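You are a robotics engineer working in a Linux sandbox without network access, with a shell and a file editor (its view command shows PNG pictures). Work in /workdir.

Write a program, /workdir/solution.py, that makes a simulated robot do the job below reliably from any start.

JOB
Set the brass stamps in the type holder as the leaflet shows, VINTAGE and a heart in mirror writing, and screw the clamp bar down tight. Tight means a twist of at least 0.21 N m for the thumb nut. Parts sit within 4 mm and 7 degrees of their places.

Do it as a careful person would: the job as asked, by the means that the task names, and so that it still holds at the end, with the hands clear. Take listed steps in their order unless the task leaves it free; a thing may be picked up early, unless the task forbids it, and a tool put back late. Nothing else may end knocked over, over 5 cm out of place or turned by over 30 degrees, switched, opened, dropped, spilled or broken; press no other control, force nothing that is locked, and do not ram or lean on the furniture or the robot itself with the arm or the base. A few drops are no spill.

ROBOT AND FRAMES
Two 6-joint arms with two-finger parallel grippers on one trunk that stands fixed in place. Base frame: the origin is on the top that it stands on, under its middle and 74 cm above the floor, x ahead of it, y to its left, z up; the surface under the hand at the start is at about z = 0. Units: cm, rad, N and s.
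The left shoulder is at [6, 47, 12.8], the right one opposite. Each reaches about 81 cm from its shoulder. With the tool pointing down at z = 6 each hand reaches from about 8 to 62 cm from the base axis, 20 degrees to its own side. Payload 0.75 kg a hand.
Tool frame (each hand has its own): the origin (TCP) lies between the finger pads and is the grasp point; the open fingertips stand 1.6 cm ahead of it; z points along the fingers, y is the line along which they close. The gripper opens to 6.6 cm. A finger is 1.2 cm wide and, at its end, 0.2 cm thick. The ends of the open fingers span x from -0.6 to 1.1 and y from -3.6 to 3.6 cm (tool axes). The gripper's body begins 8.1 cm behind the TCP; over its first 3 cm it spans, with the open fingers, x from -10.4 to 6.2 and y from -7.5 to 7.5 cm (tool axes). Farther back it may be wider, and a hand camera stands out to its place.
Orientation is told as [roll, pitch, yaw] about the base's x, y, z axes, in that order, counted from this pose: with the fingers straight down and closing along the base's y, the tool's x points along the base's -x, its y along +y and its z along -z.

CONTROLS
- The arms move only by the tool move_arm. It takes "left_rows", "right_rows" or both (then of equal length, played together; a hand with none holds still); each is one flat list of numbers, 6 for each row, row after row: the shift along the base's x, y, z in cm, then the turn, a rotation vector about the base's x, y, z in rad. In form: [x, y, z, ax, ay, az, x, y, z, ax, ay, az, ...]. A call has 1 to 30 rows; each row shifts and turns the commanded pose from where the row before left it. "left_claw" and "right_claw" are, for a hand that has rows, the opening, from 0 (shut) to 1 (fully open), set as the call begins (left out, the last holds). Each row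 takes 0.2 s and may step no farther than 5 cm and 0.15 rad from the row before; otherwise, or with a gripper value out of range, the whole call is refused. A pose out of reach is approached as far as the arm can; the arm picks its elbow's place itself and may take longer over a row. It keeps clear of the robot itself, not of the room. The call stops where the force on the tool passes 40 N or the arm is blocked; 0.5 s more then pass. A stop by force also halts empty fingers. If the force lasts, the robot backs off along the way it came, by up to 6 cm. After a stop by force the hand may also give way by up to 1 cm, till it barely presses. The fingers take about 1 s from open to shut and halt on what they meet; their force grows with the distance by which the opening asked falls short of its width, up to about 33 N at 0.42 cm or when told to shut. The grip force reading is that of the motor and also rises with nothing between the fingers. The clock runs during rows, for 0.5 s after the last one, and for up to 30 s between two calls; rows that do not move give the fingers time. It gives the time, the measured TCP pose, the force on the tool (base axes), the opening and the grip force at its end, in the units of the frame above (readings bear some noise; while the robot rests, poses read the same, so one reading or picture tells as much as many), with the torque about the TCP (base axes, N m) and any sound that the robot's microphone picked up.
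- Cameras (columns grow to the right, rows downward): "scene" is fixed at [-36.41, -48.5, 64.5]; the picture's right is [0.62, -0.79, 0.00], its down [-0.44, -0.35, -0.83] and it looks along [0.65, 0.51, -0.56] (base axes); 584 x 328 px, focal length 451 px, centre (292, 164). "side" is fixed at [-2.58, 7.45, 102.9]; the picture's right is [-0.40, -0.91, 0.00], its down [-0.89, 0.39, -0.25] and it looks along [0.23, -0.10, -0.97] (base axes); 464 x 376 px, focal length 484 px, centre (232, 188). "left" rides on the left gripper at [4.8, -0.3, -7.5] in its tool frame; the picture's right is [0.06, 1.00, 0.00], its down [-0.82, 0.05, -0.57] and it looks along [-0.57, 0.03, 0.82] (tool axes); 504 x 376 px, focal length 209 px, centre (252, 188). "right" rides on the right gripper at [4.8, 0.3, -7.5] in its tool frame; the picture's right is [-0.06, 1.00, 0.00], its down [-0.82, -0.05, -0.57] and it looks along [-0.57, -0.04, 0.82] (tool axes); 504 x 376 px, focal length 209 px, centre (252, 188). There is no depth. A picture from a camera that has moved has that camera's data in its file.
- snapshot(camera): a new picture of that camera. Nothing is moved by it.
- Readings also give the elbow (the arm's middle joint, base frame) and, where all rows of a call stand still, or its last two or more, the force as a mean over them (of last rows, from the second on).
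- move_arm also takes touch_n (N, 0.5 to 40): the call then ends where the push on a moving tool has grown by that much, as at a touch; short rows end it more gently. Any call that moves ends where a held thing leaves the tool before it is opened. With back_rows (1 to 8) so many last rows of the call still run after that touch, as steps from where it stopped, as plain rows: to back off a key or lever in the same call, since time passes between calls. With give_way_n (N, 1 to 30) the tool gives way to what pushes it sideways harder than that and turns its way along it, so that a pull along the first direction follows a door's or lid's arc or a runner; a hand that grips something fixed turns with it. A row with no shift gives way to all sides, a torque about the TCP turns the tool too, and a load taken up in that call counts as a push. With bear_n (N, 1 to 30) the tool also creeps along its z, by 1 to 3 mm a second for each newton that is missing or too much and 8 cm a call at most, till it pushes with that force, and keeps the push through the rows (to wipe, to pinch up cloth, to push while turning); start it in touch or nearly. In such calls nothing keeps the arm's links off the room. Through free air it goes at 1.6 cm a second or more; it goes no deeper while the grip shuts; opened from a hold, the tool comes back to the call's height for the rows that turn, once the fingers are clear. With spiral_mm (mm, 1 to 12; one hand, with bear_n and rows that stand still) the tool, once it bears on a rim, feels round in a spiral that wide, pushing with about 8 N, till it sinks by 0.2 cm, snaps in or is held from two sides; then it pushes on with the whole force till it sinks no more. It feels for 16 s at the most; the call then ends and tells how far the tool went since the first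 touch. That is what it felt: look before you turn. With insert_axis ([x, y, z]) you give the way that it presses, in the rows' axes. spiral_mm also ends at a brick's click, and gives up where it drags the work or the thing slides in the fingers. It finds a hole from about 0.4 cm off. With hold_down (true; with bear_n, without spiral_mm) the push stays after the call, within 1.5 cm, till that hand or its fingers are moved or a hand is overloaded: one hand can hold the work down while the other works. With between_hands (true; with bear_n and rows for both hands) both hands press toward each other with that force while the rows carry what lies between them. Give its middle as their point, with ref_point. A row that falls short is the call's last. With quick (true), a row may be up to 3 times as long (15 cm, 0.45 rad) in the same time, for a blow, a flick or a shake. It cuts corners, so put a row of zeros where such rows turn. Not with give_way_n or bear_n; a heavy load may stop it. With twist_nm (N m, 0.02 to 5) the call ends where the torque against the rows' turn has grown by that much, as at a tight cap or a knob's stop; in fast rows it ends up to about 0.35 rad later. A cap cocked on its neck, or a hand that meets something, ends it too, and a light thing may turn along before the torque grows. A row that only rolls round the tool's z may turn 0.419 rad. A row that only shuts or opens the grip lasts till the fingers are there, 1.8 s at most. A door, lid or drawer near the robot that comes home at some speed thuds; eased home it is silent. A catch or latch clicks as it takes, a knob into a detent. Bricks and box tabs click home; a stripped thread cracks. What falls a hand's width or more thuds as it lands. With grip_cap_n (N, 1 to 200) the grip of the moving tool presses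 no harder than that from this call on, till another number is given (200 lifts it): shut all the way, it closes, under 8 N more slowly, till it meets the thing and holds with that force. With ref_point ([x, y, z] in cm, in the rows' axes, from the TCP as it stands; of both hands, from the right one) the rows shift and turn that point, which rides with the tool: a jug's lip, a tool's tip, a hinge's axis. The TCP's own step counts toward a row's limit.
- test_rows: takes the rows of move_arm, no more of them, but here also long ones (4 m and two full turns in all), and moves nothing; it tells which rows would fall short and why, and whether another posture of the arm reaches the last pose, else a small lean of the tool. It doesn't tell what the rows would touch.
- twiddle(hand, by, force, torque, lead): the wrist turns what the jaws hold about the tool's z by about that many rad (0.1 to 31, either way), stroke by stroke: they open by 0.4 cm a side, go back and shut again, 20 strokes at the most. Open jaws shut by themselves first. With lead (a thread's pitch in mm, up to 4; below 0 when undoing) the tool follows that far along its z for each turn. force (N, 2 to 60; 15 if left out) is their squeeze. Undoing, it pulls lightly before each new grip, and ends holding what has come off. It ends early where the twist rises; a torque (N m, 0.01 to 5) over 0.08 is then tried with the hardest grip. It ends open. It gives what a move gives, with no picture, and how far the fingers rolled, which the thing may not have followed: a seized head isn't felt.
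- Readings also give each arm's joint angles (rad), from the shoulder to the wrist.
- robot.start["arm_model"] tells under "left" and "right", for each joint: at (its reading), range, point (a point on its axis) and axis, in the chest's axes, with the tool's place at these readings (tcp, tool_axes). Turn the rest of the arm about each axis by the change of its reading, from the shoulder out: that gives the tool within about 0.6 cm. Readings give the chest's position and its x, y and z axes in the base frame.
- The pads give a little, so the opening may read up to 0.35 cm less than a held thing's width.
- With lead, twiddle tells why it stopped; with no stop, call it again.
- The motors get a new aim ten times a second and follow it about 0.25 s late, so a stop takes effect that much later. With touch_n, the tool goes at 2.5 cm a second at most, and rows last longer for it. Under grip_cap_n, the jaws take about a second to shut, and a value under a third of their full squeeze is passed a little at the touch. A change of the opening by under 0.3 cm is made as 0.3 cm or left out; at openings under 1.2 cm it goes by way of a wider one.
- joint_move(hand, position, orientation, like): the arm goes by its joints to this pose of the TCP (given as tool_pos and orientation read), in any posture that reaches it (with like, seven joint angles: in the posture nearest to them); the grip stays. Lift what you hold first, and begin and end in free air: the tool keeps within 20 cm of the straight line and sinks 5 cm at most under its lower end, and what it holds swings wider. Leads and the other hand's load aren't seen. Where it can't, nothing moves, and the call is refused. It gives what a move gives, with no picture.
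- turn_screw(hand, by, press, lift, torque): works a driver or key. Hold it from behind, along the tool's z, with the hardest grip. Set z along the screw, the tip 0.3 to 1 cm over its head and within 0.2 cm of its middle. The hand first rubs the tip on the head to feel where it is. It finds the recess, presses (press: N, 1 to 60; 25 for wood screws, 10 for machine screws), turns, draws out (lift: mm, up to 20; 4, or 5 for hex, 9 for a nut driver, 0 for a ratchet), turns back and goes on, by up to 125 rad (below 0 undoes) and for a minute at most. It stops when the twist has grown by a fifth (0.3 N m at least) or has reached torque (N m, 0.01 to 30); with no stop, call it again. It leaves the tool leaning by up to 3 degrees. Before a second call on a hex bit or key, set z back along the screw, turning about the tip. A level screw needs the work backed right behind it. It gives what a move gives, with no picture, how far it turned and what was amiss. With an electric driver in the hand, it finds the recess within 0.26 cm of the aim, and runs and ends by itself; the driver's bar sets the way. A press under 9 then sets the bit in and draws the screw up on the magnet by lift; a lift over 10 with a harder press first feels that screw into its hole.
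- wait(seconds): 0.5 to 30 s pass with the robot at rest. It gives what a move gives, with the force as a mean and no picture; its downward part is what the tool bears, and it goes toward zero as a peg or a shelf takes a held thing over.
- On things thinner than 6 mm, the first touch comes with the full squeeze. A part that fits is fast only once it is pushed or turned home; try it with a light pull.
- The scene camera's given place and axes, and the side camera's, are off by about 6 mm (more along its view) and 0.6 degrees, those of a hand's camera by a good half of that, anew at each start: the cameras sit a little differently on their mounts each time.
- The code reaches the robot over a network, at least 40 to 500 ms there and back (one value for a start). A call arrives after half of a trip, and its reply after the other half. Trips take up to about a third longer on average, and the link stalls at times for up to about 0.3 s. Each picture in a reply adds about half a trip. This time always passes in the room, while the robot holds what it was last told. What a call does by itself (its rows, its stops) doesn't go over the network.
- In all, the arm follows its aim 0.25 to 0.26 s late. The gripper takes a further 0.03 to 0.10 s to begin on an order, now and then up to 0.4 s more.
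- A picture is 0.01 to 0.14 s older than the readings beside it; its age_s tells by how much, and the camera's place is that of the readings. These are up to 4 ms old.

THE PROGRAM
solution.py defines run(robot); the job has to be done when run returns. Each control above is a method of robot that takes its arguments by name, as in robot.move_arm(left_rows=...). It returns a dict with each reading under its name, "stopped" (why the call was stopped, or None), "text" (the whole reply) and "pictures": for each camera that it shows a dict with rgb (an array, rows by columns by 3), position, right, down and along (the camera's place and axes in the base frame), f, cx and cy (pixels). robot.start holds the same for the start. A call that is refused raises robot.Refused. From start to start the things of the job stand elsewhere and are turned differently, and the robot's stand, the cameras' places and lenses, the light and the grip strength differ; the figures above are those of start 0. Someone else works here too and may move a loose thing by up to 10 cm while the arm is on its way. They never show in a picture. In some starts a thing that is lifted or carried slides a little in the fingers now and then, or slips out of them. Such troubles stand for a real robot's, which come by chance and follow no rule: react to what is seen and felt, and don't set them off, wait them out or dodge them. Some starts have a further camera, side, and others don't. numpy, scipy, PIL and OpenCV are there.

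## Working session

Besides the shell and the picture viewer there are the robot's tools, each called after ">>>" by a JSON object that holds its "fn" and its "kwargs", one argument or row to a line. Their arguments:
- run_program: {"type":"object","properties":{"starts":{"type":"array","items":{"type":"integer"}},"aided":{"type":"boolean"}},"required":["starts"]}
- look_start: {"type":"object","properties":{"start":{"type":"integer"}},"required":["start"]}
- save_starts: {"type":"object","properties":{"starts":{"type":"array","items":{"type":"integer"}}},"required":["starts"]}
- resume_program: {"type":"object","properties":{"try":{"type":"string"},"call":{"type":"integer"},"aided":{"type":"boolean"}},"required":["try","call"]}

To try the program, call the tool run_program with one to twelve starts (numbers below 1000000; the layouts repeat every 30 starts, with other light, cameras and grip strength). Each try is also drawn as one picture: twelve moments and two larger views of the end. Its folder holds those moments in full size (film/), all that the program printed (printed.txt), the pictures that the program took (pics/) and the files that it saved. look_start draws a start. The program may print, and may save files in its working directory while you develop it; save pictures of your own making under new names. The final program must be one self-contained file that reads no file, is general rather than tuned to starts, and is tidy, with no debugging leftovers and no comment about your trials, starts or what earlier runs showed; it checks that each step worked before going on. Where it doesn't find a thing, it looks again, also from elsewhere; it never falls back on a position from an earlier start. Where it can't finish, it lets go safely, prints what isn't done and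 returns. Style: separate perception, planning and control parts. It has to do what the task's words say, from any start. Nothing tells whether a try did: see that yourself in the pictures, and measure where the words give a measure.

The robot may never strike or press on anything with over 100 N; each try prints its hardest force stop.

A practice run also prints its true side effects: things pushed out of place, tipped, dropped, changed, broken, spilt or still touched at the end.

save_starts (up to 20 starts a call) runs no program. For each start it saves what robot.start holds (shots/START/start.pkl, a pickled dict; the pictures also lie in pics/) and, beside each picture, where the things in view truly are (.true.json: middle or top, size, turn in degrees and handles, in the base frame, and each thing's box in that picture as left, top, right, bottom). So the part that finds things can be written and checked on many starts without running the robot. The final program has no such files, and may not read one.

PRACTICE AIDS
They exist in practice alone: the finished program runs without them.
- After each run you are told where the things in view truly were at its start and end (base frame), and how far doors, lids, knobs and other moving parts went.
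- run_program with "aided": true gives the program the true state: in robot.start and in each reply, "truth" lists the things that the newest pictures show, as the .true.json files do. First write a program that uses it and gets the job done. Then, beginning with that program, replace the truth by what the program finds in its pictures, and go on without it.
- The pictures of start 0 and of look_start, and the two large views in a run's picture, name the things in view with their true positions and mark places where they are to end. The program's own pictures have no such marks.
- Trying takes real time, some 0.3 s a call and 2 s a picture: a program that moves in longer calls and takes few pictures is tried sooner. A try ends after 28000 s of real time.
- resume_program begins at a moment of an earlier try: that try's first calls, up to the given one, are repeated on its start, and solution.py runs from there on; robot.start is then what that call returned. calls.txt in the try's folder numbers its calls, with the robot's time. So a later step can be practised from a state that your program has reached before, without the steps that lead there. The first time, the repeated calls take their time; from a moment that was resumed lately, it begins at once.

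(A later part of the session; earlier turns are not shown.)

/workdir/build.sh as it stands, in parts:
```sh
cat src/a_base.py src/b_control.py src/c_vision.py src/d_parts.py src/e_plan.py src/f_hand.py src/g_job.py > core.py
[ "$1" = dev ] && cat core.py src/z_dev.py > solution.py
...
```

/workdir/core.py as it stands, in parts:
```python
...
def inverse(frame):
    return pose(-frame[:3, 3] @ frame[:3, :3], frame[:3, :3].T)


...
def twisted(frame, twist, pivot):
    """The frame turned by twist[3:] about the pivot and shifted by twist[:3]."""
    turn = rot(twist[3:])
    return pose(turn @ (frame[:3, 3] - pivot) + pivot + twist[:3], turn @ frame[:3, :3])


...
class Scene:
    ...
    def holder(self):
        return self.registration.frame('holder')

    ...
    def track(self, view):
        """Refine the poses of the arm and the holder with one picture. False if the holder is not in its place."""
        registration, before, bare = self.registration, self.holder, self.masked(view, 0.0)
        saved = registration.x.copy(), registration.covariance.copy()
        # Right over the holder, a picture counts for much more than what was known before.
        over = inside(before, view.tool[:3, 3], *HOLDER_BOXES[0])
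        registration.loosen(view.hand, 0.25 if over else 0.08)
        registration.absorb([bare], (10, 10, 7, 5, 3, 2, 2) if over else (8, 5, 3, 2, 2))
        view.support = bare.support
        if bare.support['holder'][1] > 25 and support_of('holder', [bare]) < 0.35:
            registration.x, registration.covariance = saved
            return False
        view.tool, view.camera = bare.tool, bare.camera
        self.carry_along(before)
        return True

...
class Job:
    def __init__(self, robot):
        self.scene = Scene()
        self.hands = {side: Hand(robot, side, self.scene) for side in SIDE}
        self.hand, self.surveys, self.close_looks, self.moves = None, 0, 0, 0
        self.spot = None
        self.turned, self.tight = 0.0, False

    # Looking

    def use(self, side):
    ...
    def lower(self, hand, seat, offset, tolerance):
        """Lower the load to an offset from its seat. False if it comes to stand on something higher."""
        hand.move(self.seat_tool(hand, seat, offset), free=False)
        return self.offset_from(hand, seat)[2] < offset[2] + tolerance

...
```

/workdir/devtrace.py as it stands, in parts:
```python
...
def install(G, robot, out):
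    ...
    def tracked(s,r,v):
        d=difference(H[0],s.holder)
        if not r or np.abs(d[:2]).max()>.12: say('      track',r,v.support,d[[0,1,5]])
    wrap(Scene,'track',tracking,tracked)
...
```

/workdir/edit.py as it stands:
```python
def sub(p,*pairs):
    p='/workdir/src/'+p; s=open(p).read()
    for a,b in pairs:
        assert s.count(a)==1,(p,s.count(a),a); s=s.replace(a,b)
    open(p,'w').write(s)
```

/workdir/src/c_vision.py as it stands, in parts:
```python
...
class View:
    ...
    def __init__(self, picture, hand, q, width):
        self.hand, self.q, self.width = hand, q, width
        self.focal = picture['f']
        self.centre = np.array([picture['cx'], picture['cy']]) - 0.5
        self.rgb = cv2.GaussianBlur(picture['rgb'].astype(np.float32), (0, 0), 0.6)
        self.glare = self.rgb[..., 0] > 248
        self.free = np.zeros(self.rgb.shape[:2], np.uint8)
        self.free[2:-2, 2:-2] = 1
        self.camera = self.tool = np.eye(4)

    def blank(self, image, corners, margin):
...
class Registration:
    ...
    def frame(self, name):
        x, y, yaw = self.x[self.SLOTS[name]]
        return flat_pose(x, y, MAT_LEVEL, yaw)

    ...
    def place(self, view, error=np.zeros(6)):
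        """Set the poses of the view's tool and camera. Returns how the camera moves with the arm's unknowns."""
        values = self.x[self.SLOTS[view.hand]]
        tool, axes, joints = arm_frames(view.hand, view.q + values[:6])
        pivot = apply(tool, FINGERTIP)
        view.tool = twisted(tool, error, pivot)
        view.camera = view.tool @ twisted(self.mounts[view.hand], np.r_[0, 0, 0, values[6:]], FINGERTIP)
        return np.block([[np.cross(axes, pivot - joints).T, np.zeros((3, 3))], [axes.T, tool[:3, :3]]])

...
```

>>> {"fn": "run_program", "kwargs": {
  "starts": [449,419,433,439,440,441,442,444,445,446,447,448],
  "aided": true
}}

```text
start 449: the program ran to its end; ended at 966 s after 452 calls; force stops 0; side effects: none; picture: runs/040_start449/film.png
truly, at the start (base frame, cm): type holder middle [26.0, 5.5, 2.6], turned -90.0 degrees; letter v stamp middle [33.0, 4.5, 2.3], turned 14.0 degrees; letter i stamp middle [32.2, -27.4, 2.3], turned 10.0 degrees; letter n stamp middle [31.8, -18.8, 2.3], turned 145.0 degrees; letter t stamp middle [37.9, 9.0, 2.3], turned 83.0 degrees; letter a stamp middle [15.5, -10.8, 2.3], turned -113.0 degrees; letter g stamp middle [37.7, -16.2, 2.3], turned -1.0 degrees; letter e stamp middle [19.5, -6.2, 2.3], turned 101.0 degrees; heart stamp middle [37.4, -4.3, 2.3], turned 72.0 degrees; blue clamp bar middle [26.1, 33.6, 1.4], turned 13.0 degrees; thumb nut middle [43.7, 31.8, 1.4], turned -114.0 degrees; letter l stamp middle [37.5, -9.5, 2.3], turned -94.0 degrees; letter h stamp middle [37.5, 14.0, 2.3], turned -90.0 degrees; type board middle [29.0, 2.0, 0.6], turned -90.0 degrees; leaflet middle [53.5, 2.0, 13.3], turned -90.0 degrees
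truly, at the end (base frame, cm): type holder middle [26.0, 5.5, 2.6], turned -90.0 degrees; letter v stamp middle [26.0, -8.5, 3.7], turned -90.0 degrees; letter i stamp middle [26.0, -6.9, 3.7], turned -90.0 degrees; letter n stamp middle [26.0, -5.4, 3.7], turned 90.0 degrees; letter t stamp middle [26.0, -3.6, 3.7], turned -90.0 degrees; letter a stamp middle [26.0, -1.7, 3.7], turned -90.0 degrees; letter g stamp middle [26.0, 0.5, 3.7], turned -90.0 degrees; letter e stamp middle [26.0, 2.4, 3.7], turned -90.0 degrees; heart stamp middle [26.0, 4.5, 3.7], turned -90.0 degrees; blue clamp bar middle [26.1, 9.5, 3.0], turned -90.0 degrees; thumb nut middle [26.1, 10.9, 4.1], turned 49.0 degrees; letter h stamp middle [37.5, 14.0, 2.3], turned -90.0 degrees; letter l stamp middle [37.5, -9.5, 2.3], turned -94.0 degrees
[452] Done: the line is set and the clamp is tight.

start 419: the program ran to its end; ended at 1051 s after 624 calls; force stops 0; side effects: none; picture: runs/040_start419/film.png
truly, at the start (base frame, cm): type holder middle [26.0, 5.5, 2.6], turned -90.0 degrees; letter v stamp middle [33.0, 4.5, 2.3], turned 14.0 degrees; letter i stamp middle [32.2, -27.4, 2.3], turned 10.0 degrees; letter n stamp middle [31.8, -18.8, 2.3], turned 145.0 degrees; letter t stamp middle [37.9, 9.0, 2.3], turned 83.0 degrees; letter a stamp middle [15.5, -10.8, 2.3], turned -113.0 degrees; letter g stamp middle [37.7, -16.2, 2.3], turned -1.0 degrees; letter e stamp middle [19.5, -6.2, 2.3], turned 101.0 degrees; heart stamp middle [37.4, -4.3, 2.3], turned 72.0 degrees; blue clamp bar middle [26.1, 33.6, 1.4], turned 13.0 degrees; thumb nut middle [43.7, 31.8, 1.4], turned -114.0 degrees; letter h stamp middle [37.5, 14.0, 2.3], turned -90.0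 degrees; letter l stamp middle [37.5, -9.5, 2.3], turned -94.0 degrees; type board middle [29.0, 2.0, 0.6], turned -90.0 degrees; leaflet middle [53.5, 2.0, 13.3], turned -90.0 degrees
truly, at the end (base frame, cm): type holder middle [26.0, 5.5, 2.6], turned -90.0 degrees; letter v stamp middle [26.0, -8.5, 3.7], turned -90.0 degrees; letter i stamp middle [25.9, -6.9, 3.7], turned -90.0 degrees; letter n stamp middle [26.0, -5.3, 3.7], turned 90.0 degrees; letter t stamp middle [26.0, -3.6, 3.7], turned -90.0 degrees; letter a stamp middle [26.0, -1.6, 3.7], turned -90.0 degrees; letter g stamp middle [25.9, 0.6, 3.7], turned -90.0 degrees; letter e stamp middle [25.9, 2.5, 3.7], turned -90.0 degrees; heart stamp middle [25.9, 4.5, 3.7], turned -90.0 degrees; blue clamp bar middle [26.0, 9.5, 3.0], turned -90.0 degrees; thumb nut middle [26.0, 11.0, 4.1], turned 42.0 degrees; letter h stamp middle [37.5, 14.0, 2.3], turned -90.0 degrees; letter l stamp middle [37.5, -9.5, 2.3], turned -94.0 degrees
[203] Setback: the right arm was stopped: stopped in row 7 (right hand): the held thing left the tool; the commanded pose is now the measured one
[624] Done: the line is set and the clamp is tight.

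start 433: the program ran to its end; ended at 924 s after 514 calls; force stops 0; side effects: none; picture: runs/040_start433/film.png
truly, at the start (base frame, cm): type holder middle [26.0, 5.5, 2.6], turned -90.0 degrees; letter v stamp middle [39.2, -3.0, 2.3], turned 99.0 degrees; letter i stamp middle [19.4, -8.4, 2.3], turned 80.0 degrees; letter n stamp middle [23.0, -13.9, 2.3], turned 17.0 degrees; letter t stamp middle [38.6, 19.6, 2.3], turned -67.0 degrees; letter a stamp middle [23.0, -27.5, 2.3], turned 134.0 degrees; letter g stamp middle [39.8, -14.7, 2.3], turned -118.0 degrees; letter e stamp middle [16.4, -12.9, 2.3], turned 54.0 degrees; heart stamp middle [33.4, -9.0, 2.3], turned -161.0 degrees; blue clamp bar middle [44.0, 28.9, 1.4], turned -23.0 degrees; thumb nut middle [22.4, 26.6, 1.7], turned 177.0 degrees; letter l stamp middle [37.5, -9.5, 2.3], turned -94.0 degrees; type board middle [29.0, 2.0, 0.6], turned -90.0 degrees; leaflet middle [53.8, 2.3, 13.3], turned -90.0 degrees; letter h stamp middle [37.5, 14.0, 2.3], turned -90.0 degrees
truly, at the end (base frame, cm): type holder middle [26.1, 5.4, 2.6], turned -90.0 degrees; letter v stamp middle [26.0, -8.6, 3.7], turned -90.0 degrees; letter i stamp middle [26.0, -7.0, 3.7], turned -90.0 degrees; letter n stamp middle [26.0, -5.4, 3.7], turned -90.0 degrees; letter t stamp middle [26.1, -3.7, 3.7], turned -90.0 degrees; letter a stamp middle [26.0, -1.7, 3.7], turned -90.0 degrees; letter g stamp middle [26.0, 0.5, 3.7], turned -90.0 degrees; letter e stamp middle [26.1, 2.4, 3.7], turned -90.0 degrees; heart stamp middle [26.0, 4.4, 3.7], turned -90.0 degrees; blue clamp bar middle [26.1, 9.5, 3.0], turned -90.0 degrees; thumb nut middle [26.1, 10.9, 4.1], turned 57.0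 degrees; letter h stamp middle [37.5, 14.0, 2.3], turned -90.0 degrees; letter l stamp middle [37.5, -9.5, 2.3], turned -94.0 degrees
[212] Setback: the right arm was stopped: stopped in row 4 (right hand): the held thing left the tool; the commanded pose is now the measured one
[514] Done: the line is set and the clamp is tight.

start 439: the program ran to its end; ended at 985 s after 536 calls; force stops 0; side effects: none; picture: runs/040_start439/film.png
truly, at the start (base frame, cm): type holder middle [26.0, 0.5, 2.6], turned -90.0 degrees; letter v stamp middle [37.3, 18.4, 2.3], turned -177.0 degrees; letter i stamp middle [25.0, -22.9, 2.3], turned -54.0 degrees; letter n stamp middle [17.3, 2.9, 2.3], turned -94.0 degrees; letter t stamp middle [38.8, -24.4, 2.3], turned -131.0 degrees; letter a stamp middle [23.2, -30.9, 2.3], turned 13.0 degrees; letter g stamp middle [33.4, -3.8, 2.3], turned 88.0 degrees; letter e stamp middle [32.0, -8.5, 2.3], turned 54.0 degrees; heart stamp middle [37.5, -3.0, 2.3], turned -86.0 degrees; blue clamp bar middle [37.7, 26.7, 1.6], turned 102.0 degrees; thumb nut middle [24.3, 20.8, 1.7], turned 124.0 degrees; letter h stamp middle [37.5, 9.0, 2.3], turned -90.0 degrees; type board middle [29.0, -3.0, 0.6], turned -90.0 degrees; letter l stamp middle [37.5, -14.5, 2.3], turned -94.0 degrees; leaflet middle [53.5, -3.0, 13.3], turned -90.0 degrees
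truly, at the end (base frame, cm): type holder middle [26.0, 0.6, 2.6], turned -90.0 degrees; letter v stamp middle [26.0, -13.4, 3.7], turned -90.0 degrees; letter i stamp middle [26.0, -11.8, 3.7], turned 90.0 degrees; letter n stamp middle [26.0, -10.3, 3.7], turned 90.0 degrees; letter t stamp middle [26.0, -8.5, 3.7], turned -90.0 degrees; letter a stamp middle [26.0, -6.6, 3.7], turned -90.0 degrees; letter g stamp middle [26.0, -4.3, 3.7], turned -90.0 degrees; letter e stamp middle [26.0, -2.4, 3.7], turned -90.0 degrees; heart stamp middle [26.0, -0.4, 3.7], turned -90.0 degrees; blue clamp bar middle [26.0, 4.6, 3.0], turned -89.0 degrees; thumb nut middle [26.0, 6.1, 4.1], turned 12.0 degrees; letter l stamp middle [37.5, -14.5, 2.3], turned -94.0 degrees; leaflet middle [39.9, 84.0, 13.3], turned -90.0 degrees; letter h stamp middle [37.5, 9.0, 2.3], turned -90.0 degrees
[183] Setback: T is not where it was
[536] Done: the line is set and the clamp is tight.

start 440: the program ran to its end; ended at 979 s after 543 calls; force stops 0; side effects: none; picture: runs/040_start440/film.png
truly, at the start (base frame, cm): type holder middle [31.0, 0.5, 2.6], turned -90.0 degrees; letter v stamp middle [38.3, 0.8, 2.3], turned 34.0 degrees; letter i stamp middle [45.7, -37.1, 0.6], turned 177.0 degrees; letter n stamp middle [26.8, -22.7, 2.3], turned 72.0 degrees; letter t stamp middle [45.0, -22.9, 2.3], turned 61.0 degrees; letter a stamp middle [33.2, -35.9, 1.1], turned -66.0 degrees; letter g stamp middle [37.6, -15.8, 2.3], turned 60.0 degrees; letter e stamp middle [21.8, -11.1, 2.3], turned -151.0 degrees; heart stamp middle [42.8, -5.8, 2.3], turned 174.0 degrees; blue clamp bar middle [46.2, 28.4, 1.5], turned -56.0 degrees; thumb nut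 middle [20.8, -1.1, 1.7], turned -73.0 degrees; type board middle [34.0, -3.0, 0.6], turned -90.0 degrees; letter h stamp middle [42.5, 9.0, 2.3], turned -90.0 degrees; letter l stamp middle [42.5, -14.5, 2.3], turned -94.0 degrees; leaflet middle [58.5, -3.0, 13.3], turned -90.0 degrees
truly, at the end (base frame, cm): type holder middle [30.9, 0.5, 2.6], turned -90.0 degrees; letter v stamp middle [30.9, -13.5, 3.7], turned -90.0 degrees; letter i stamp middle [30.9, -11.9, 3.7], turned -90.0 degrees; letter n stamp middle [31.0, -10.3, 3.7], turned -90.0 degrees; letter t stamp middle [30.9, -8.6, 3.7], turned -90.0 degrees; letter a stamp middle [30.9, -6.6, 3.7], turned -90.0 degrees; letter g stamp middle [30.9, -4.4, 3.7], turned -90.0 degrees; letter e stamp middle [30.9, -2.5, 3.7], turned -90.0 degrees; heart stamp middle [31.0, -0.4, 3.7], turned -90.0 degrees; blue clamp bar middle [30.9, 4.5, 3.0], turned -90.0 degrees; thumb nut middle [30.9, 6.0, 4.1], turned -150.0 degrees; letter l stamp middle [42.5, -14.5, 2.3], turned -94.0 degrees; leaflet middle [44.9, 84.0, 13.3], turned -90.0 degrees; letter h stamp middle [42.5, 9.0, 2.3], turned -90.0 degrees
[543] Done: the line is set and the clamp is tight.

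start 441: the program ran to its end; ended at 905 s after 535 calls; force stops 0; side effects: none; picture: runs/040_start441/film.png
truly, at the start (base frame, cm): type holder middle [30.5, 6.6, 2.6], turned -89.0 degrees; letter v stamp middle [37.7, -17.6, 2.3], turned 91.0 degrees; letter i stamp middle [24.8, -20.0, 2.3], turned 107.0 degrees; letter n stamp middle [41.7, -20.3, 2.3], turned 53.0 degrees; letter t stamp middle [46.4, -7.8, 2.3], turned -176.0 degrees; letter a stamp middle [24.9, -11.2, 2.3], turned 108.0 degrees; letter g stamp middle [42.0, -2.3, 2.3], turned 35.0 degrees; letter e stamp middle [24.5, -2.8, 2.3], turned -64.0 degrees; heart stamp middle [37.6, -6.9, 2.3], turned 13.0 degrees; blue clamp bar middle [32.7, 30.5, 1.6], turned -68.0 degrees; thumb nut middle [47.7, 32.8, 1.5], turned 90.0 degrees; letter l stamp middle [42.2, -8.3, 2.3], turned -94.0 degrees; type board middle [33.6, 3.1, 0.6], turned -89.0 degrees; letter h stamp middle [41.9, 15.2, 2.3], turned -89.0 degrees; leaflet middle [58.5, 2.0, 13.3], turned -90.0 degrees
truly, at the end (base frame, cm): type holder middle [30.5, 6.6, 2.6], turned -89.0 degrees; letter v stamp middle [30.7, -7.4, 3.7], turned -89.0 degrees; letter i stamp middle [30.6, -5.8, 3.7], turned -89.0 degrees; letter n stamp middle [30.6, -4.3, 3.7], turned -89.0 degrees; letter t stamp middle [30.6, -2.5, 3.7], turned -89.0 degrees; letter a stamp middle [30.6, -0.6, 3.7], turned -89.0 degrees; letter g stamp middle [30.6, 1.7, 3.7], turned -89.0 degrees; letter e stamp middle [30.6, 3.6, 3.7], turned -89.0 degrees; heart stamp middle [30.5, 5.6, 3.7], turned -90.0 degrees; blue clamp bar middle [30.5, 10.7, 3.0], turned -90.0 degrees; thumb nut middle [30.5, 12.1, 4.1], turned -58.0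 degrees; letter h stamp middle [41.9, 15.2, 2.3], turned -89.0 degrees; letter l stamp middle [42.2, -8.3, 2.3], turned -94.0 degrees
[535] Done: the line is set and the clamp is tight.

start 442: the program ran to its end; ended at 834 s after 502 calls; force stops 0; side effects: none; picture: runs/040_start442/film.png
truly, at the start (base frame, cm): type holder middle [24.3, 1.8, 2.6], turned -90.0 degrees; letter v stamp middle [33.2, 4.4, 2.3], turned -126.0 degrees; letter i stamp middle [17.2, -3.9, 2.3], turned -79.0 degrees; letter n stamp middle [30.9, -24.9, 2.3], turned -107.0 degrees; letter t stamp middle [38.0, 0.8, 2.3], turned 141.0 degrees; letter a stamp middle [17.7, 5.3, 2.3], turned -81.0 degrees; letter g stamp middle [36.0, -23.4, 2.3], turned -117.0 degrees; letter e stamp middle [18.6, -20.2, 2.3], turned 69.0 degrees; heart stamp middle [32.6, -1.2, 2.3], turned -62.0 degrees; blue clamp bar middle [35.4, 20.8, 1.6], turned -86.0 degrees; thumb nut middle [40.1, 24.9, 1.7], turned -81.0 degrees; letter h stamp middle [35.8, 10.3, 2.3], turned -90.0 degrees; letter l stamp middle [35.7, -13.2, 2.3], turned -95.0 degrees; type board middle [27.2, -1.7, 0.6], turned -90.0 degrees; leaflet middle [53.1, -6.1, 13.3], turned -89.0 degrees
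truly, at the end (base frame, cm): type holder middle [24.2, 2.0, 2.6], turned -90.0 degrees; letter v stamp middle [24.1, -12.0, 3.7], turned -90.0 degrees; letter i stamp middle [24.1, -10.4, 3.7], turned 90.0 degrees; letter n stamp middle [24.1, -8.9, 3.7], turned 90.0 degrees; letter t stamp middle [24.2, -7.1, 3.7], turned -90.0 degrees; letter a stamp middle [24.2, -5.2, 3.7], turned -90.0 degrees; letter g stamp middle [24.2, -3.0, 3.7], turned -90.0 degrees; letter e stamp middle [24.2, -1.1, 3.7], turned -90.0 degrees; heart stamp middle [24.2, 1.0, 3.7], turned -90.0 degrees; blue clamp bar middle [24.2, 6.0, 3.0], turned -91.0 degrees; thumb nut middle [24.2, 7.4, 4.1], turned 143.0 degrees; letter l stamp middle [35.6, -13.2, 2.3], turned -95.0 degrees; letter h stamp middle [35.8, 10.3, 2.3], turned -90.0 degrees; leaflet middle [39.9, 84.0, 13.3], turned -90.0 degrees
[502] Done: the line is set and the clamp is tight.

start 444: the program ran to its end; ended at 1000 s after 581 calls; force stops 0; side effects: none; picture: runs/040_start444/film.png
truly, at the start (base frame, cm): type holder middle [26.0, 5.5, 2.6], turned -90.0 degrees; letter v stamp middle [33.0, -4.0, 2.3], turned -29.0 degrees; letter i stamp middle [18.8, -24.0, 2.3], turned 21.0 degrees; letter n stamp middle [19.5, -14.3, 2.3], turned 151.0 degrees; letter t stamp middle [40.1, -16.8, 2.3], turned 130.0 degrees; letter a stamp middle [26.3, -27.8, 2.3], turned -154.0 degrees; letter g stamp middle [33.8, -11.9, 2.3], turned 84.0 degrees; letter e stamp middle [23.8, -22.4, 2.3], turned 76.0 degrees; heart stamp middle [39.5, 3.8, 2.3], turned 3.0 degrees; blue clamp bar middle [26.6, 32.6, 1.6], turned 9.0 degrees; thumb nut middle [26.4, 27.6, 1.7], turned -5.0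 degrees; letter l stamp middle [37.5, -9.5, 2.3], turned -94.0 degrees; type board middle [29.0, 2.0, 0.6], turned -90.0 degrees; letter h stamp middle [37.5, 14.0, 2.3], turned -90.0 degrees; leaflet middle [54.1, 3.7, 13.3], turned -91.0 degrees
truly, at the end (base frame, cm): type holder middle [26.0, 5.5, 2.6], turned -90.0 degrees; letter v stamp middle [25.9, -8.5, 3.7], turned -90.0 degrees; letter i stamp middle [25.9, -6.9, 3.7], turned -90.0 degrees; letter n stamp middle [25.9, -5.4, 3.7], turned -90.0 degrees; letter t stamp middle [25.9, -3.6, 3.7], turned -90.0 degrees; letter a stamp middle [26.0, -1.7, 3.7], turned -90.0 degrees; letter g stamp middle [25.9, 0.6, 3.7], turned -90.0 degrees; letter e stamp middle [25.9, 2.5, 3.7], turned -90.0 degrees; heart stamp middle [26.0, 4.5, 3.7], turned -90.0 degrees; blue clamp bar middle [26.0, 9.6, 3.0], turned -90.0 degrees; thumb nut middle [26.0, 11.0, 4.1], turned -122.0 degrees; letter h stamp middle [37.5, 14.0, 2.3], turned -90.0 degrees; letter l stamp middle [37.5, -9.5, 2.3], turned -94.0 degrees
[97] Setback: not found: T
[581] Done: the line is set and the clamp is tight.

start 445: the program ran to its end; ended at 841 s after 513 calls; force stops 0; side effects: none; picture: runs/040_start445/film.png
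truly, at the start (base frame, cm): type holder middle [31.0, 10.5, 2.6], turned -90.0 degrees; letter v stamp middle [45.2, 12.7, 2.3], turned -10.0 degrees; letter i stamp middle [23.9, -6.9, 2.3], turned -61.0 degrees; letter n stamp middle [25.9, -23.2, 2.3], turned 165.0 degrees; letter t stamp middle [46.2, 23.4, 2.3], turned 94.0 degrees; letter a stamp middle [20.8, -0.5, 2.3], turned 45.0 degrees; letter g stamp middle [38.4, 13.3, 2.3], turned 46.0 degrees; letter e stamp middle [22.9, 8.0, 2.3], turned 77.0 degrees; heart stamp middle [38.1, -4.5, 2.3], turned 28.0 degrees; blue clamp bar middle [44.8, 37.1, 1.6], turned 82.0 degrees; thumb nut middle [42.2, 30.0, 1.7], turned -80.0 degrees; letter l stamp middle [42.5, -4.5, 2.3], turned -94.0 degrees; type board middle [34.0, 7.0, 0.6], turned -90.0 degrees; letter h stamp middle [42.5, 19.0, 2.3], turned -90.0 degrees; leaflet middle [59.0, 6.8, 13.3], turned -91.0 degrees
truly, at the end (base frame, cm): type holder middle [31.0, 10.5, 2.6], turned -90.0 degrees; letter v stamp middle [31.0, -3.5, 3.7], turned -90.0 degrees; letter i stamp middle [31.0, -1.9, 3.7], turned 90.0 degrees; letter n stamp middle [31.0, -0.4, 3.7], turned 90.0 degrees; letter t stamp middle [31.0, 1.4, 3.7], turned -90.0 degrees; letter a stamp middle [31.0, 3.3, 3.7], turned -90.0 degrees; letter g stamp middle [31.0, 5.6, 3.7], turned -90.0 degrees; letter e stamp middle [30.9, 7.5, 3.7], turned -90.0 degrees; heart stamp middle [30.9, 9.5, 3.7], turned -90.0 degrees; blue clamp bar middle [31.0, 14.6, 3.0], turned -90.0 degrees; thumb nut middle [30.9, 16.0, 4.1], turned 147.0 degrees; letter h stamp middle [42.5, 19.0, 2.3], turned -90.0 degrees; type board middle [34.0, 7.0, 0.6], turned -90.0 degrees
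[513] Done: the line is set and the clamp is tight.

start 446: the program ran to its end; ended at 1073 s after 551 calls; force stops 0; side effects: none; picture: runs/040_start446/film.png
truly, at the start (base frame, cm): type holder middle [21.0, 0.5, 2.6], turned -90.0 degrees; letter v stamp middle [28.4, -14.8, 2.3], turned 53.0 degrees; letter i stamp middle [14.7, -11.8, 2.3], turned 15.0 degrees; letter n stamp middle [27.5, -10.2, 2.3], turned -114.0 degrees; letter t stamp middle [33.6, 3.1, 2.3], turned -93.0 degrees; letter a stamp middle [14.2, -31.6, 2.3], turned -23.0 degrees; letter g stamp middle [33.5, -21.8, 2.3], turned 60.0 degrees; letter e stamp middle [38.9, -31.2, 1.2], turned -176.0 degrees; heart stamp middle [28.7, -21.9, 2.3], turned 17.0 degrees; blue clamp bar middle [31.2, 22.5, 1.6], turned -105.0 degrees; thumb nut middle [24.9, 25.9, 1.7], turned -102.0 degrees; letter h stamp middle [32.5, 9.0, 2.3], turned -90.0 degrees; leaflet middle [49.0, -1.6, 13.3], turned -91.0 degrees; letter l stamp middle [32.5, -14.5, 2.3], turned -94.0 degrees; type board middle [24.0, -3.0, 0.6], turned -90.0 degrees
truly, at the end (base frame, cm): type holder middle [21.0, 0.5, 2.6], turned -90.0 degrees; letter v stamp middle [21.0, -13.5, 3.7], turned -90.0 degrees; letter i stamp middle [20.9, -11.9, 3.7], turned -90.0 degrees; letter n stamp middle [20.9, -10.3, 3.7], turned 90.0 degrees; letter t stamp middle [20.9, -8.6, 3.7], turned -90.0 degrees; letter a stamp middle [20.9, -6.6, 3.7], turned -90.0 degrees; letter g stamp middle [21.0, -4.4, 3.7], turned -90.0 degrees; letter e stamp middle [20.9, -2.5, 3.7], turned -90.0 degrees; heart stamp middle [21.0, -0.5, 3.7], turned -90.0 degrees; blue clamp bar middle [21.0, 4.6, 3.0], turned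 -90.0 degrees; thumb nut middle [21.0, 6.0, 4.1], turned 143.0 degrees; letter l stamp middle [32.5, -14.5, 2.3], turned -94.0 degrees; leaflet middle [34.9, 84.0, 13.3], turned -90.0 degrees; letter h stamp middle [32.5, 9.0, 2.3], turned -90.0 degrees
[551] Done: the line is set and the clamp is tight.

start 447: the program ran to its end; ended at 1316 s after 690 calls; force stops 0; side effects: none; picture: runs/040_start447/film.png
truly, at the start (base frame, cm): type holder middle [17.0, -15.3, 2.6], turned 88.0 degrees; letter v stamp middle [36.3, 3.6, 2.3], turned -176.0 degrees; letter i stamp middle [28.3, -18.5, 2.3], turned -157.0 degrees; letter n stamp middle [38.0, -21.1, 2.3], turned -136.0 degrees; letter t stamp middle [40.6, -4.7, 2.3], turned 47.0 degrees; letter a stamp middle [16.6, 4.4, 2.3], turned 69.0 degrees; letter g stamp middle [33.1, -15.7, 2.3], turned -47.0 degrees; letter e stamp middle [26.9, -25.2, 2.3], turned -84.0 degrees; heart stamp middle [32.5, 22.8, 2.3], turned -64.0 degrees; blue clamp bar middle [34.5, 29.8, 1.6], turned -133.0 degrees; thumb nut middle [28.7, 8.0, 1.7], turned -147.0 degrees; letter h stamp middle [37.5, 14.0, 2.3], turned -90.0 degrees; type board middle [29.0, 2.0, 0.6], turned -90.0 degrees; letter l stamp middle [37.5, -9.5, 2.3], turned -94.0 degrees; leaflet middle [54.0, 0.5, 13.3], turned -89.0 degrees
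truly, at the end (base frame, cm): type holder middle [17.1, -15.3, 2.6], turned 88.0 degrees; letter v stamp middle [17.6, -1.4, 3.7], turned 88.0 degrees; letter i stamp middle [17.5, -3.0, 3.7], turned -92.0 degrees; letter n stamp middle [17.4, -4.5, 3.7], turned -92.0 degrees; letter t stamp middle [17.4, -6.3, 3.7], turned 88.0 degrees; letter a stamp middle [17.3, -8.2, 3.7], turned 88.0 degrees; letter g stamp middle [17.2, -10.4, 3.7], turned 88.0 degrees; letter e stamp middle [17.2, -12.3, 3.7], turned 88.0 degrees; heart stamp middle [17.1, -14.4, 3.7], turned 88.0 degrees; blue clamp bar middle [16.9, -19.4, 3.0], turned 88.0 degrees; thumb nut middle [16.9, -20.8, 4.1], turned -14.0 degrees; letter h stamp middle [37.5, 14.0, 2.3], turned -90.0 degrees; letter l stamp middle [37.5, -9.5, 2.3], turned -94.0 degrees
[188] Setback: the right arm was stopped: stopped in row 4 (right hand): the held thing left the tool; the commanded pose is now the measured one
[360] Setback: the left arm was stopped: stopped in row 5 (left hand): the held thing left the tool; the commanded pose is now the measured one
[690] Done: the line is set and the clamp is tight.

start 448: the program ran to its end; ended at 903 s after 528 calls; force stops 0; side effects: none; picture: runs/040_start448/film.png
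truly, at the start (base frame, cm): type holder middle [21.0, 0.5, 2.6], turned -90.0 degrees; letter v stamp middle [36.1, 1.2, 2.3], turned 115.0 degrees; letter i stamp middle [12.0, -25.4, 2.3], turned -127.0 degrees; letter n stamp middle [11.9, -8.2, 2.3], turned -156.0 degrees; letter t stamp middle [36.3, -12.8, 2.3], turned -176.0 degrees; letter a stamp middle [23.5, -19.6, 2.3], turned 82.0 degrees; letter g stamp middle [28.1, -10.8, 2.3], turned -105.0 degrees; letter e stamp middle [34.4, -33.0, 2.3], turned 85.0 degrees; heart stamp middle [33.1, -20.9, 2.3], turned -15.0 degrees; blue clamp bar middle [33.8, 25.4, 1.6], turned 100.0 degrees; thumb nut middle [14.8, 8.7, 1.7], turned -6.0 degrees; letter l stamp middle [32.5, -14.5, 2.3], turned -94.0 degrees; leaflet middle [49.3, -4.4, 13.3], turned -88.0 degrees; leaflet middle [34.9, 84.0, 13.3], turned -90.0 degrees; type board middle [24.0, -3.0, 0.6], turned -90.0 degrees; letter h stamp middle [32.5, 9.0, 2.3], turned -90.0 degrees
truly, at the end (base frame, cm): type holder middle [20.9, 0.5, 2.6], turned -89.0 degrees; letter v stamp middle [21.0, -13.4, 3.7], turned -89.0 degrees; letter i stamp middle [21.0, -11.8, 3.7], turned 91.0 degrees; letter n stamp middle [20.9, -10.3, 3.7], turned 91.0 degrees; letter t stamp middle [21.0, -8.5, 3.7], turned -89.0 degrees; letter a stamp middle [21.0, -6.6, 3.7], turned -89.0 degrees; letter g stamp middle [20.9, -4.4, 3.7], turned -89.0 degrees; letter e stamp middle [20.9, -2.5, 3.7], turned -89.0 degrees; heart stamp middle [20.9, -0.4, 3.7], turned -89.0 degrees; blue clamp bar middle [20.8, 4.6, 3.0], turned -90.0 degrees; thumb nut middle [20.8, 6.0, 4.1], turned -117.0 degrees; letter l stamp middle [32.5, -14.5, 2.3], turned -94.0 degrees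; leaflet middle [34.9, 84.0, 13.3], turned -90.0 degrees; letter h stamp middle [32.5, 9.0, 2.3], turned -90.0 degrees
[177] Setback: the right arm was stopped: stopped in row 11 (right hand): the held thing left the tool; the commanded pose is now the measured one
[528] Done: the line is set and the clamp is tight.
```

```bash
cd /workdir && rm -f /tmp/tracks_*; df -h . | tail -1; ./py tmp/h4.py 'runs/040*'; for f in runs/040*; do echo $f lowerFalse $(grep -c "lower.*False" $f/trace.txt) trackFalse $(grep -c "track False" $f/trace.txt) $(grep gently $f/trace.txt | awk '{print $3":"$4}' | tail -3); done; grep -h "track True" runs/040*/trace.txt | sed 's/.*\[//; s/\]//' | awk '{d=sqrt($1*$1+$2*$2); n++; if(d>0.25)print}END{print n}'; grep "lower.*False" runs/040*/trace.txt | cut -c1-150
```

```text
/dev/vda        252G  3.8G   78G   5% /
-41 040447 [ 0.22 -0.08  0.21] -1.6 31.8
-9 040448 [ 0.08  0.03  0.17] -1.6 30.4
-1 040446 [ 0.03  0.01  0.04] -1.2 30.4
4 040433 [ 0.06 -0.02 -0.02] -1.1 30.5
4 040442 [-0.03  0.04  0.08] -2.5 30.0
5 040419 [ 0.12 -0.06  0.03] -1.6 30.2
5 040439 [ 0.04  0.06  0.13] -0.9 30.4
5 040444 [ 0.06 -0.02 -0.05] 2.7 30.3
5 040449 [ 0.05  0.07  0.09] -0.5 30.1
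6 040440 [ 0.04  0.02  0.00] 0.7 30.0
14 040441 [ 0.09  0.06  0.11] -1.9 30.5
19 040445 [ 0.12  0.00  0.08] -1.8 30.3
12 [ 0.07  0.01  0.07] [ 0.06  0.04  0.07]
runs/040_start419 lowerFalse 1 trackFalse 0 26.9:0.033 30.2:0.270 30.4:0.347
runs/040_start433 lowerFalse 0 trackFalse 0 26.9:0.055 30.5:0.327
runs/040_start439 lowerFalse 0 trackFalse 0 27.0:0.020 30.4:0.310
runs/040_start440 lowerFalse 0 trackFalse 0 26.9:0.023 30.0:0.340
runs/040_start441 lowerFalse 0 trackFalse 0 26.9:0.027 30.5:0.303
runs/040_start442 lowerFalse 0 trackFalse 0 26.9:0.027 30.0:0.297
runs/040_start444 lowerFalse 0 trackFalse 0 31.2:0.207 31.8:0.220 32.4:0.253
runs/040_start445 lowerFalse 0 trackFalse 0 27.0:0.040 30.3:0.310
runs/040_start446 lowerFalse 0 trackFalse 0 30.4:0.267 31.2:0.257 31.8:0.280
runs/040_start447 lowerFalse 0 trackFalse 0 26.8:0.053 31.8:0.333
runs/040_start448 lowerFalse 2 trackFalse 0 27.0:0.028 30.4:0.307
runs/040_start449 lowerFalse 0 trackFalse 0 26.9:0.023 30.1:0.297
-0.08 -0.33 -0.  
 0.02  0.29 -0.01
-0.01  0.29  0.  
-0.03 -0.26  0.  
 0.1  -0.28 -0.  
0.05 0.35 0.  
 0.17 -0.24 -0.  
-0.09  0.28 -0.  
-0.06 -0.31  0.  
-0.08  0.27 -0.  
82
runs/040_start419/trace.txt: 432    lower (-0.04, 0, 1.0) at [0.02 0.07 1.58] False F [-0.4, 1.3, 12.4]
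runs/040_start448/trace.txt: 365    lower (-0.04, 0, 1.0) at [-0.    0.07  1.53] False F [-0.7, 3.3, 10.2]
runs/040_start448/trace.txt: 372    lower (-0.04, 0, 1.0) at [-0.    0.03  1.6 ] False F [-0.9, 3.8, 6.8]
```

```bash
cd /workdir && for f in runs/040*; do awk -v f=$f '/track True/{s=$0; sub(/.*\[/,"",s); sub(/\]/,"",s); split(s,a," "); if(sqrt(a[1]^2+a[2]^2)>0.25){print f; print p2; print p; print $0; getline; print $0}} {p2=p; p=$0}' $f/trace.txt | cut -c1-130; done; tac runs/040_start447/trace.txt | awk '{print} /PICK nut/{exit}' | tac | head -30 | cut -c1-150
```

```text
runs/040_start433
 255    held [-0.    0.    1.65] want [0.12 0.   1.6 ] w 2.13 f 20.9
 257       in hand True fit [ 0.11 -0.03  2.38] sup 0.82  
 257       track True {'board': (37, 37), 'holder': (78, 98)} [-0.08 -0.33 -0.  ]
 261       in hand True fit [ 0.02 -0.03 -0.92] sup 0.82  
runs/040_start440
 124    check V [ -4.58 -15.99   0.03] yaw 125 tilt 0 | true [ -4.5 -16.1] z 0.08 yaw 125 tilt 0
 125 PICK V right [14.95  4.98  1.15] yaw 35 tilt 0 lean 0 open 4.0 cost 0.0 -> seat
 128       track True {'board': (45, 45), 'holder': (28, 35)} [ 0.02  0.29 -0.01]
 128       confirm V True [0.04 0.31 0.  ] 0.97
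runs/040_start440
 482    gently 26.9 0.023 idle 0.06 [0.07 0.07 0.04 0.01 0.06 0.05 0.05 0.06 0.07 0.04 0.02 0.06 0.05 0.09 0.06 0.08 0.03 0.07 0.0
 520    gently 30.0 0.340 idle 0.06 [0.02 0.02 0.01 0.09 0.06 0.13 0.09 0.06 0.06 0.08 0.05 0.09 0.   0.05 0.09 0.08 0.05 0.06 0.1
 525       track True {'board': (68, 68), 'holder': (118, 138)} [-0.01  0.29  0.  ]
 539       track True {'board': (23, 23), 'holder': (73, 77)} [ 0.01 -0.19  0.  ]
runs/040_start445
 154       in hand True fit [ 0.01  0.05 -0.82] sup 0.83  
 157       in hand True fit [0.08 0.12 2.78] sup 0.82  
 157       track True {'board': (15, 20), 'holder': (56, 57)} [-0.03 -0.26  0.  ]
 159       in hand True fit [0.02 0.09 1.03] sup 0.82  
runs/040_start447
  88 inspected [41.   -4.62  1.82] sought ['A'] unknown [[17.0, 5.0]]
  88       [40.45 -4.87  2.3 ] yaw 46 tilt 0 | T [ 11.44 -23.23   1.18] yaw -41 tilt 0 | true [ 11.42 -23.22] z 1.18 yaw -41 tilt 
  92       track True {'board': (49, 58), 'holder': (68, 73)} [ 0.1  -0.28 -0.  ]
  99 inspected [16.61  4.62  1.82] sought [] unknown []
runs/040_start447
 141    lower (-0.45, 0, 0.05) at [-0.44 -0.02  0.18] True F [0.3, -0.4, 6.7]
 142    release [12.51 -0.04  2.71] yaw -0 tilt 0 F [-0.4, -6.0, 1.7]
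 145       track True {'board': (44, 57), 'holder': (81, 82)} [0.05 0.35 0.  ]
 145    check I [12.26 -0.04  2.53] yaw -0 tilt 0 | true [12.21 -0.07] z 2.58 yaw -180 tilt 0
runs/040_start447
 370 inspected [34.59 29.63  1.76] sought [] unknown []
 370       [34.58 29.72  1.63] yaw -133 tilt 0 | bar [ 45.77 -15.65   0.51] yaw 139 tilt 0 | true [ 45.78 -15.81] z 0.48 yaw 139 t
 373       track True {'board': (33, 56), 'holder': (91, 106)} [ 0.17 -0.24 -0.  ]
 375       track True {'board': (16, 22), 'holder': (121, 149)} [-0.13 -0.11 -0.  ]
runs/040_start447
 370       [34.58 29.72  1.63] yaw -133 tilt 0 | bar [ 45.77 -15.65   0.51] yaw 139 tilt 0 | true [ 45.78 -15.81] z 0.48 yaw 139 t
 375       track True {'board': (16, 22), 'holder': (121, 149)} [-0.13 -0.11 -0.  ]
 380       track True {'board': (7, 12), 'holder': (93, 108)} [-0.09  0.28 -0.  ]
 388       confirm V False [0. 0. 0.] 0.88
runs/040_start447
 398       [17.38 -2.86  3.74] yaw 87 tilt 0 | I [12.39 -0.01  2.62] yaw -0 tilt 0 | true [12.41 -0.07] z 2.58 yaw -180 tilt 0
 398       [17.24 -4.38  3.79] yaw 87 tilt 0 | N [10.86  0.06  2.67] yaw -0 tilt 0 | true [10.91 -0.02] z 2.58 yaw -180 tilt 0
 407       track True {'board': (43, 72), 'holder': (129, 146)} [-0.06 -0.31  0.  ]
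 408       confirm V True [ 0.02  0.27 -0.01] 0.85
runs/040_start447
 428       confirm bar True [-0.05  0.    0.01] 0.80
 428    check bar [ 13.07 -12.55   0.5 ] yaw 50 tilt 0 | true [ 12.95 -12.56] z 0.48 yaw 50 tilt 0
 438       track True {'board': (5, 13), 'holder': (101, 120)} [-0.08  0.27 -0.  ]
 446       confirm V True [-0.02 -0.26  0.01] 0.60
 530 PICK nut right [28.    0.06  1.72] yaw 66 tilt 0 lean 0 open 4.8 cost 0.2 -> seat
 532       confirm nut True [ 0.04  0.14 -0.07] 0.77
 534       confirm nut True [-0.04  0.01  0.06] 0.74
 540    held [-0.08  0.    1.08] want [0.  0.  1.3] w 2.82 f 33.6
 542       in hand True fit [-0.03  0.08  7.77] sup 0.72 SLID [-0.03  0.08  7.77] 
 544       in hand True fit [ 0.01 -0.01 -0.51] sup 0.78  
 547       in hand True fit [ 0.01 -0.   -0.91] sup 0.79  
 550    lined [-0.05 -0.   -0.06]
 552    stroke 1.9 Tz 0.05 w 2.82 [-5.64 -0.26  4.54] F [1.8, 2.9, -1.6]
 554    stroke 3.7 Tz 0.04 w 2.82 [-5.55  0.09  4.49] F [-0.6, -5.6, 4.3]
 556    stroke 5.3 Tz 0.09 w 2.82 [-5.29  0.05  4.51] F [-1.6, -3.7, 0.5]
 560       confirm nut True [-0.05 -0.02 -0.02] 0.80
 560    check nut [-5.53  0.05  3.48] yaw -1 tilt 0 | true [-5.5   0.01] z 3.48 yaw -40 tilt 0
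 571    stroke 10.6 Tz 0.05 w 2.82 [-5.51  0.02  4.56] F [-2.5, 2.6, -0.5]
 579    stroke 16.0 Tz 0.1 w 2.89 [-5.5   0.02  4.56] F [-1.1, 0.3, 5.8]
 587    stroke 21.4 Tz 0.08 w 2.89 [-5.52  0.01  4.45] F [-0.3, -0.2, 4.0]
 598    stroke 24.0 Tz 0.04 w 2.82 [-5.42  0.02  4.41] F [0.5, 1.1, 7.9]
 621    gently 26.8 0.053 idle 0.05 [0.06 0.07 0.   0.08 0.04 0.01 0.03 0.03 0.06 0.04 0.01 0.09 0.06 0.04 0.08 0.12 0.09 0.05 0.05 0.05 0.05 0.06 0.0
 670    gently 31.8 0.333 idle 0.06 [0.05 0.06 0.05 0.07 0.04 0.06 0.03 0.05 0.   0.08 0.06 0.08 0.05 0.08 0.07 0.08 0.12 0.07 0.03 0.09 0.04 0.05 0.0
 676       track True {'board': (32, 51), 'holder': (120, 141)} [ 0.04 -0.2   0.  ]
 688       confirm bar True [-0.03 -0.02 -0.  ] 0.50
 688       confirm nut True [-0.01  0.04  0.01] 0.63
 688    review V [14.03  0.03  2.68] yaw 0 tilt 0 | true [13.91 -0.01] z 2.58 yaw -0 tilt 0
 688    review I [12.42 -0.03  2.68] yaw -0 tilt 0 | true [12.31  0.03] z 2.58 yaw -180 tilt 0
 688    review N [10.9   0.03  2.7 ] yaw -1 tilt 0 | true [10.8   0.08] z 2.58 yaw -180 tilt 0
 688    review T [9.12 0.03 2.69] yaw 0 tilt 0 | true [9.   0.01] z 2.58 yaw -0 tilt 0
 688    review A [7.19 0.05 2.68] yaw -0 tilt 0 | true [7.1  0.05] z 2.58 yaw -0 tilt 0
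 688    review G [4.98 0.03 2.7 ] yaw -2 tilt 0 | true [4.9  0.07] z 2.58 yaw -0 tilt 0
 688    review E [ 3.06 -0.02  2.69] yaw 0 tilt 0 | true [3. 0.] z 2.58 yaw -0 tilt 0
 688    review heart [ 1.04 -0.01  2.69] yaw -0 tilt 0 | true [0.9  0.03] z 2.58 yaw -0 tilt 0
```

```bash
cd /workdir && grep -n "\.support" src/[a-g]*.py; grep -n "def is_seated" -A32 src/e_plan.py
```

```text
src/c_vision.py:319:        view.support = {}
src/c_vision.py:323:            view.support[name] = (int(np.sum(np.abs(offset) < 1)), expected)
src/c_vision.py:353:    found, expected = np.sum([view.support[name] for view in views], axis=0)
src/d_parts.py:479:        view.support = bare.support
src/d_parts.py:480:        if bare.support['holder'][1] > 25 and support_of('holder', [bare]) < 0.35:
186:def is_seated(scene, name):
187-    """Whether a part is known to be in its place in the holder; the nut may be at any height on the stud."""
188-    if name not in scene.parts:
189-        return False
190-    misses = [difference(SEATS[name], inverse(scene.holder) @ twin) for twin in twins(name, scene.parts[name])]
191-    limits = (0.35, 0.35, 0.9, 0.15, 0.15, 0.15) if name == 'nut' else (0.35, 0.3, 0.3, 0.1, 0.1, 0.11)
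192-    return any(np.all(np.abs(miss) < limits) for miss in misses)
193-
194-
195-def next_part(scene):
196-    """The part to be moved next, and whether only to get it out of the way. None once all are seated."""
197-    open_parts = list(itertools.dropwhile(lambda name: is_seated(scene, name), ORDER))
198-    if not open_parts:
199-        return None, False
200-    in_the_way = [name for name, frame in scene.parts.items() if (name in open_parts[1:] or name not in ORDER)
201-                  and inside(scene.holder, frame[:3, 3], (STUD - 3, -3), (STOP_FACE + 1, 3))]
202-    if in_the_way:
203-        return max(in_the_way, key=lambda name: scene.parts[name][2, 3]), True
204-    return open_parts[0], False
205-
206-
207-def nut_tool(hand, holder, grasp_tool, height, roll):
208-    """The tool pose that holds the nut on the stud's axis at a height, with the wrist at this roll."""
209-    def turned(angle):
210-        return holder @ flat_pose(STUD, 0, height, angle) @ grasp_tool
211-    return turned(joint_angles(hand, turned(0))[5] - roll)
212-
213-
214-def screwing_range(hand, tool, boxes):
215-    """The longest stretch of the wrist's roll over which the hand is free, with the tool in this place."""
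216-    def is_free(roll):
217-        rolled = forward(hand, [*joint_angles(hand, tool)[:5], roll])
218-        return reachable(hand, rolled) and clearance(backed_off(rolled, 0.6), 4.0, boxes) > 0.3
```

```bash
cd /workdir && ./py - <<'EOF'
import sys; sys.path.insert(0,'/workdir')
from edit import sub
sub('d_parts.py',("""        view.support = bare.support
""",""),
("""        view.tool, view.camera = bare.tool, bare.camera
""","""        view.tool, view.camera, view.holder = bare.tool, bare.camera, bare.holder
"""))
sub('c_vision.py',("""        self.camera = self.tool = np.eye(4)
""","""        self.camera = self.tool = self.holder = np.eye(4)
"""),
('''        """Set the poses of the view's tool and camera. Returns how the camera moves with the arm's unknowns."""
''','''        """Set the view's poses of tool, camera and holder. Returns how the camera moves with the arm's unknowns."""
'''),
("""        view.tool = twisted(tool, error, pivot)
""","""        view.tool, view.holder = twisted(tool, error, pivot), self.frame('holder')
"""))
sub('g_job.py',("""        self.spot = None
        for name in [name for name in names if not""","""        self.spot = None
        # Each picture is taken relative to the holder as it shows there, which cancels the arm's errors.
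        for view in views:
            view.camera = self.scene.holder @ inverse(view.holder) @ view.camera
        for name in [name for name in names if not"""))
EOF
sed -i "s/say('      track',r,v.support,/say('      track',r,/" devtrace.py; sh build.sh dev; awk 'length>120' core.py; ./py -c "import core"; ./py -m pyflakes core.py 2>&1 | head
```

```text
python3.13: No module named pyflakes
```

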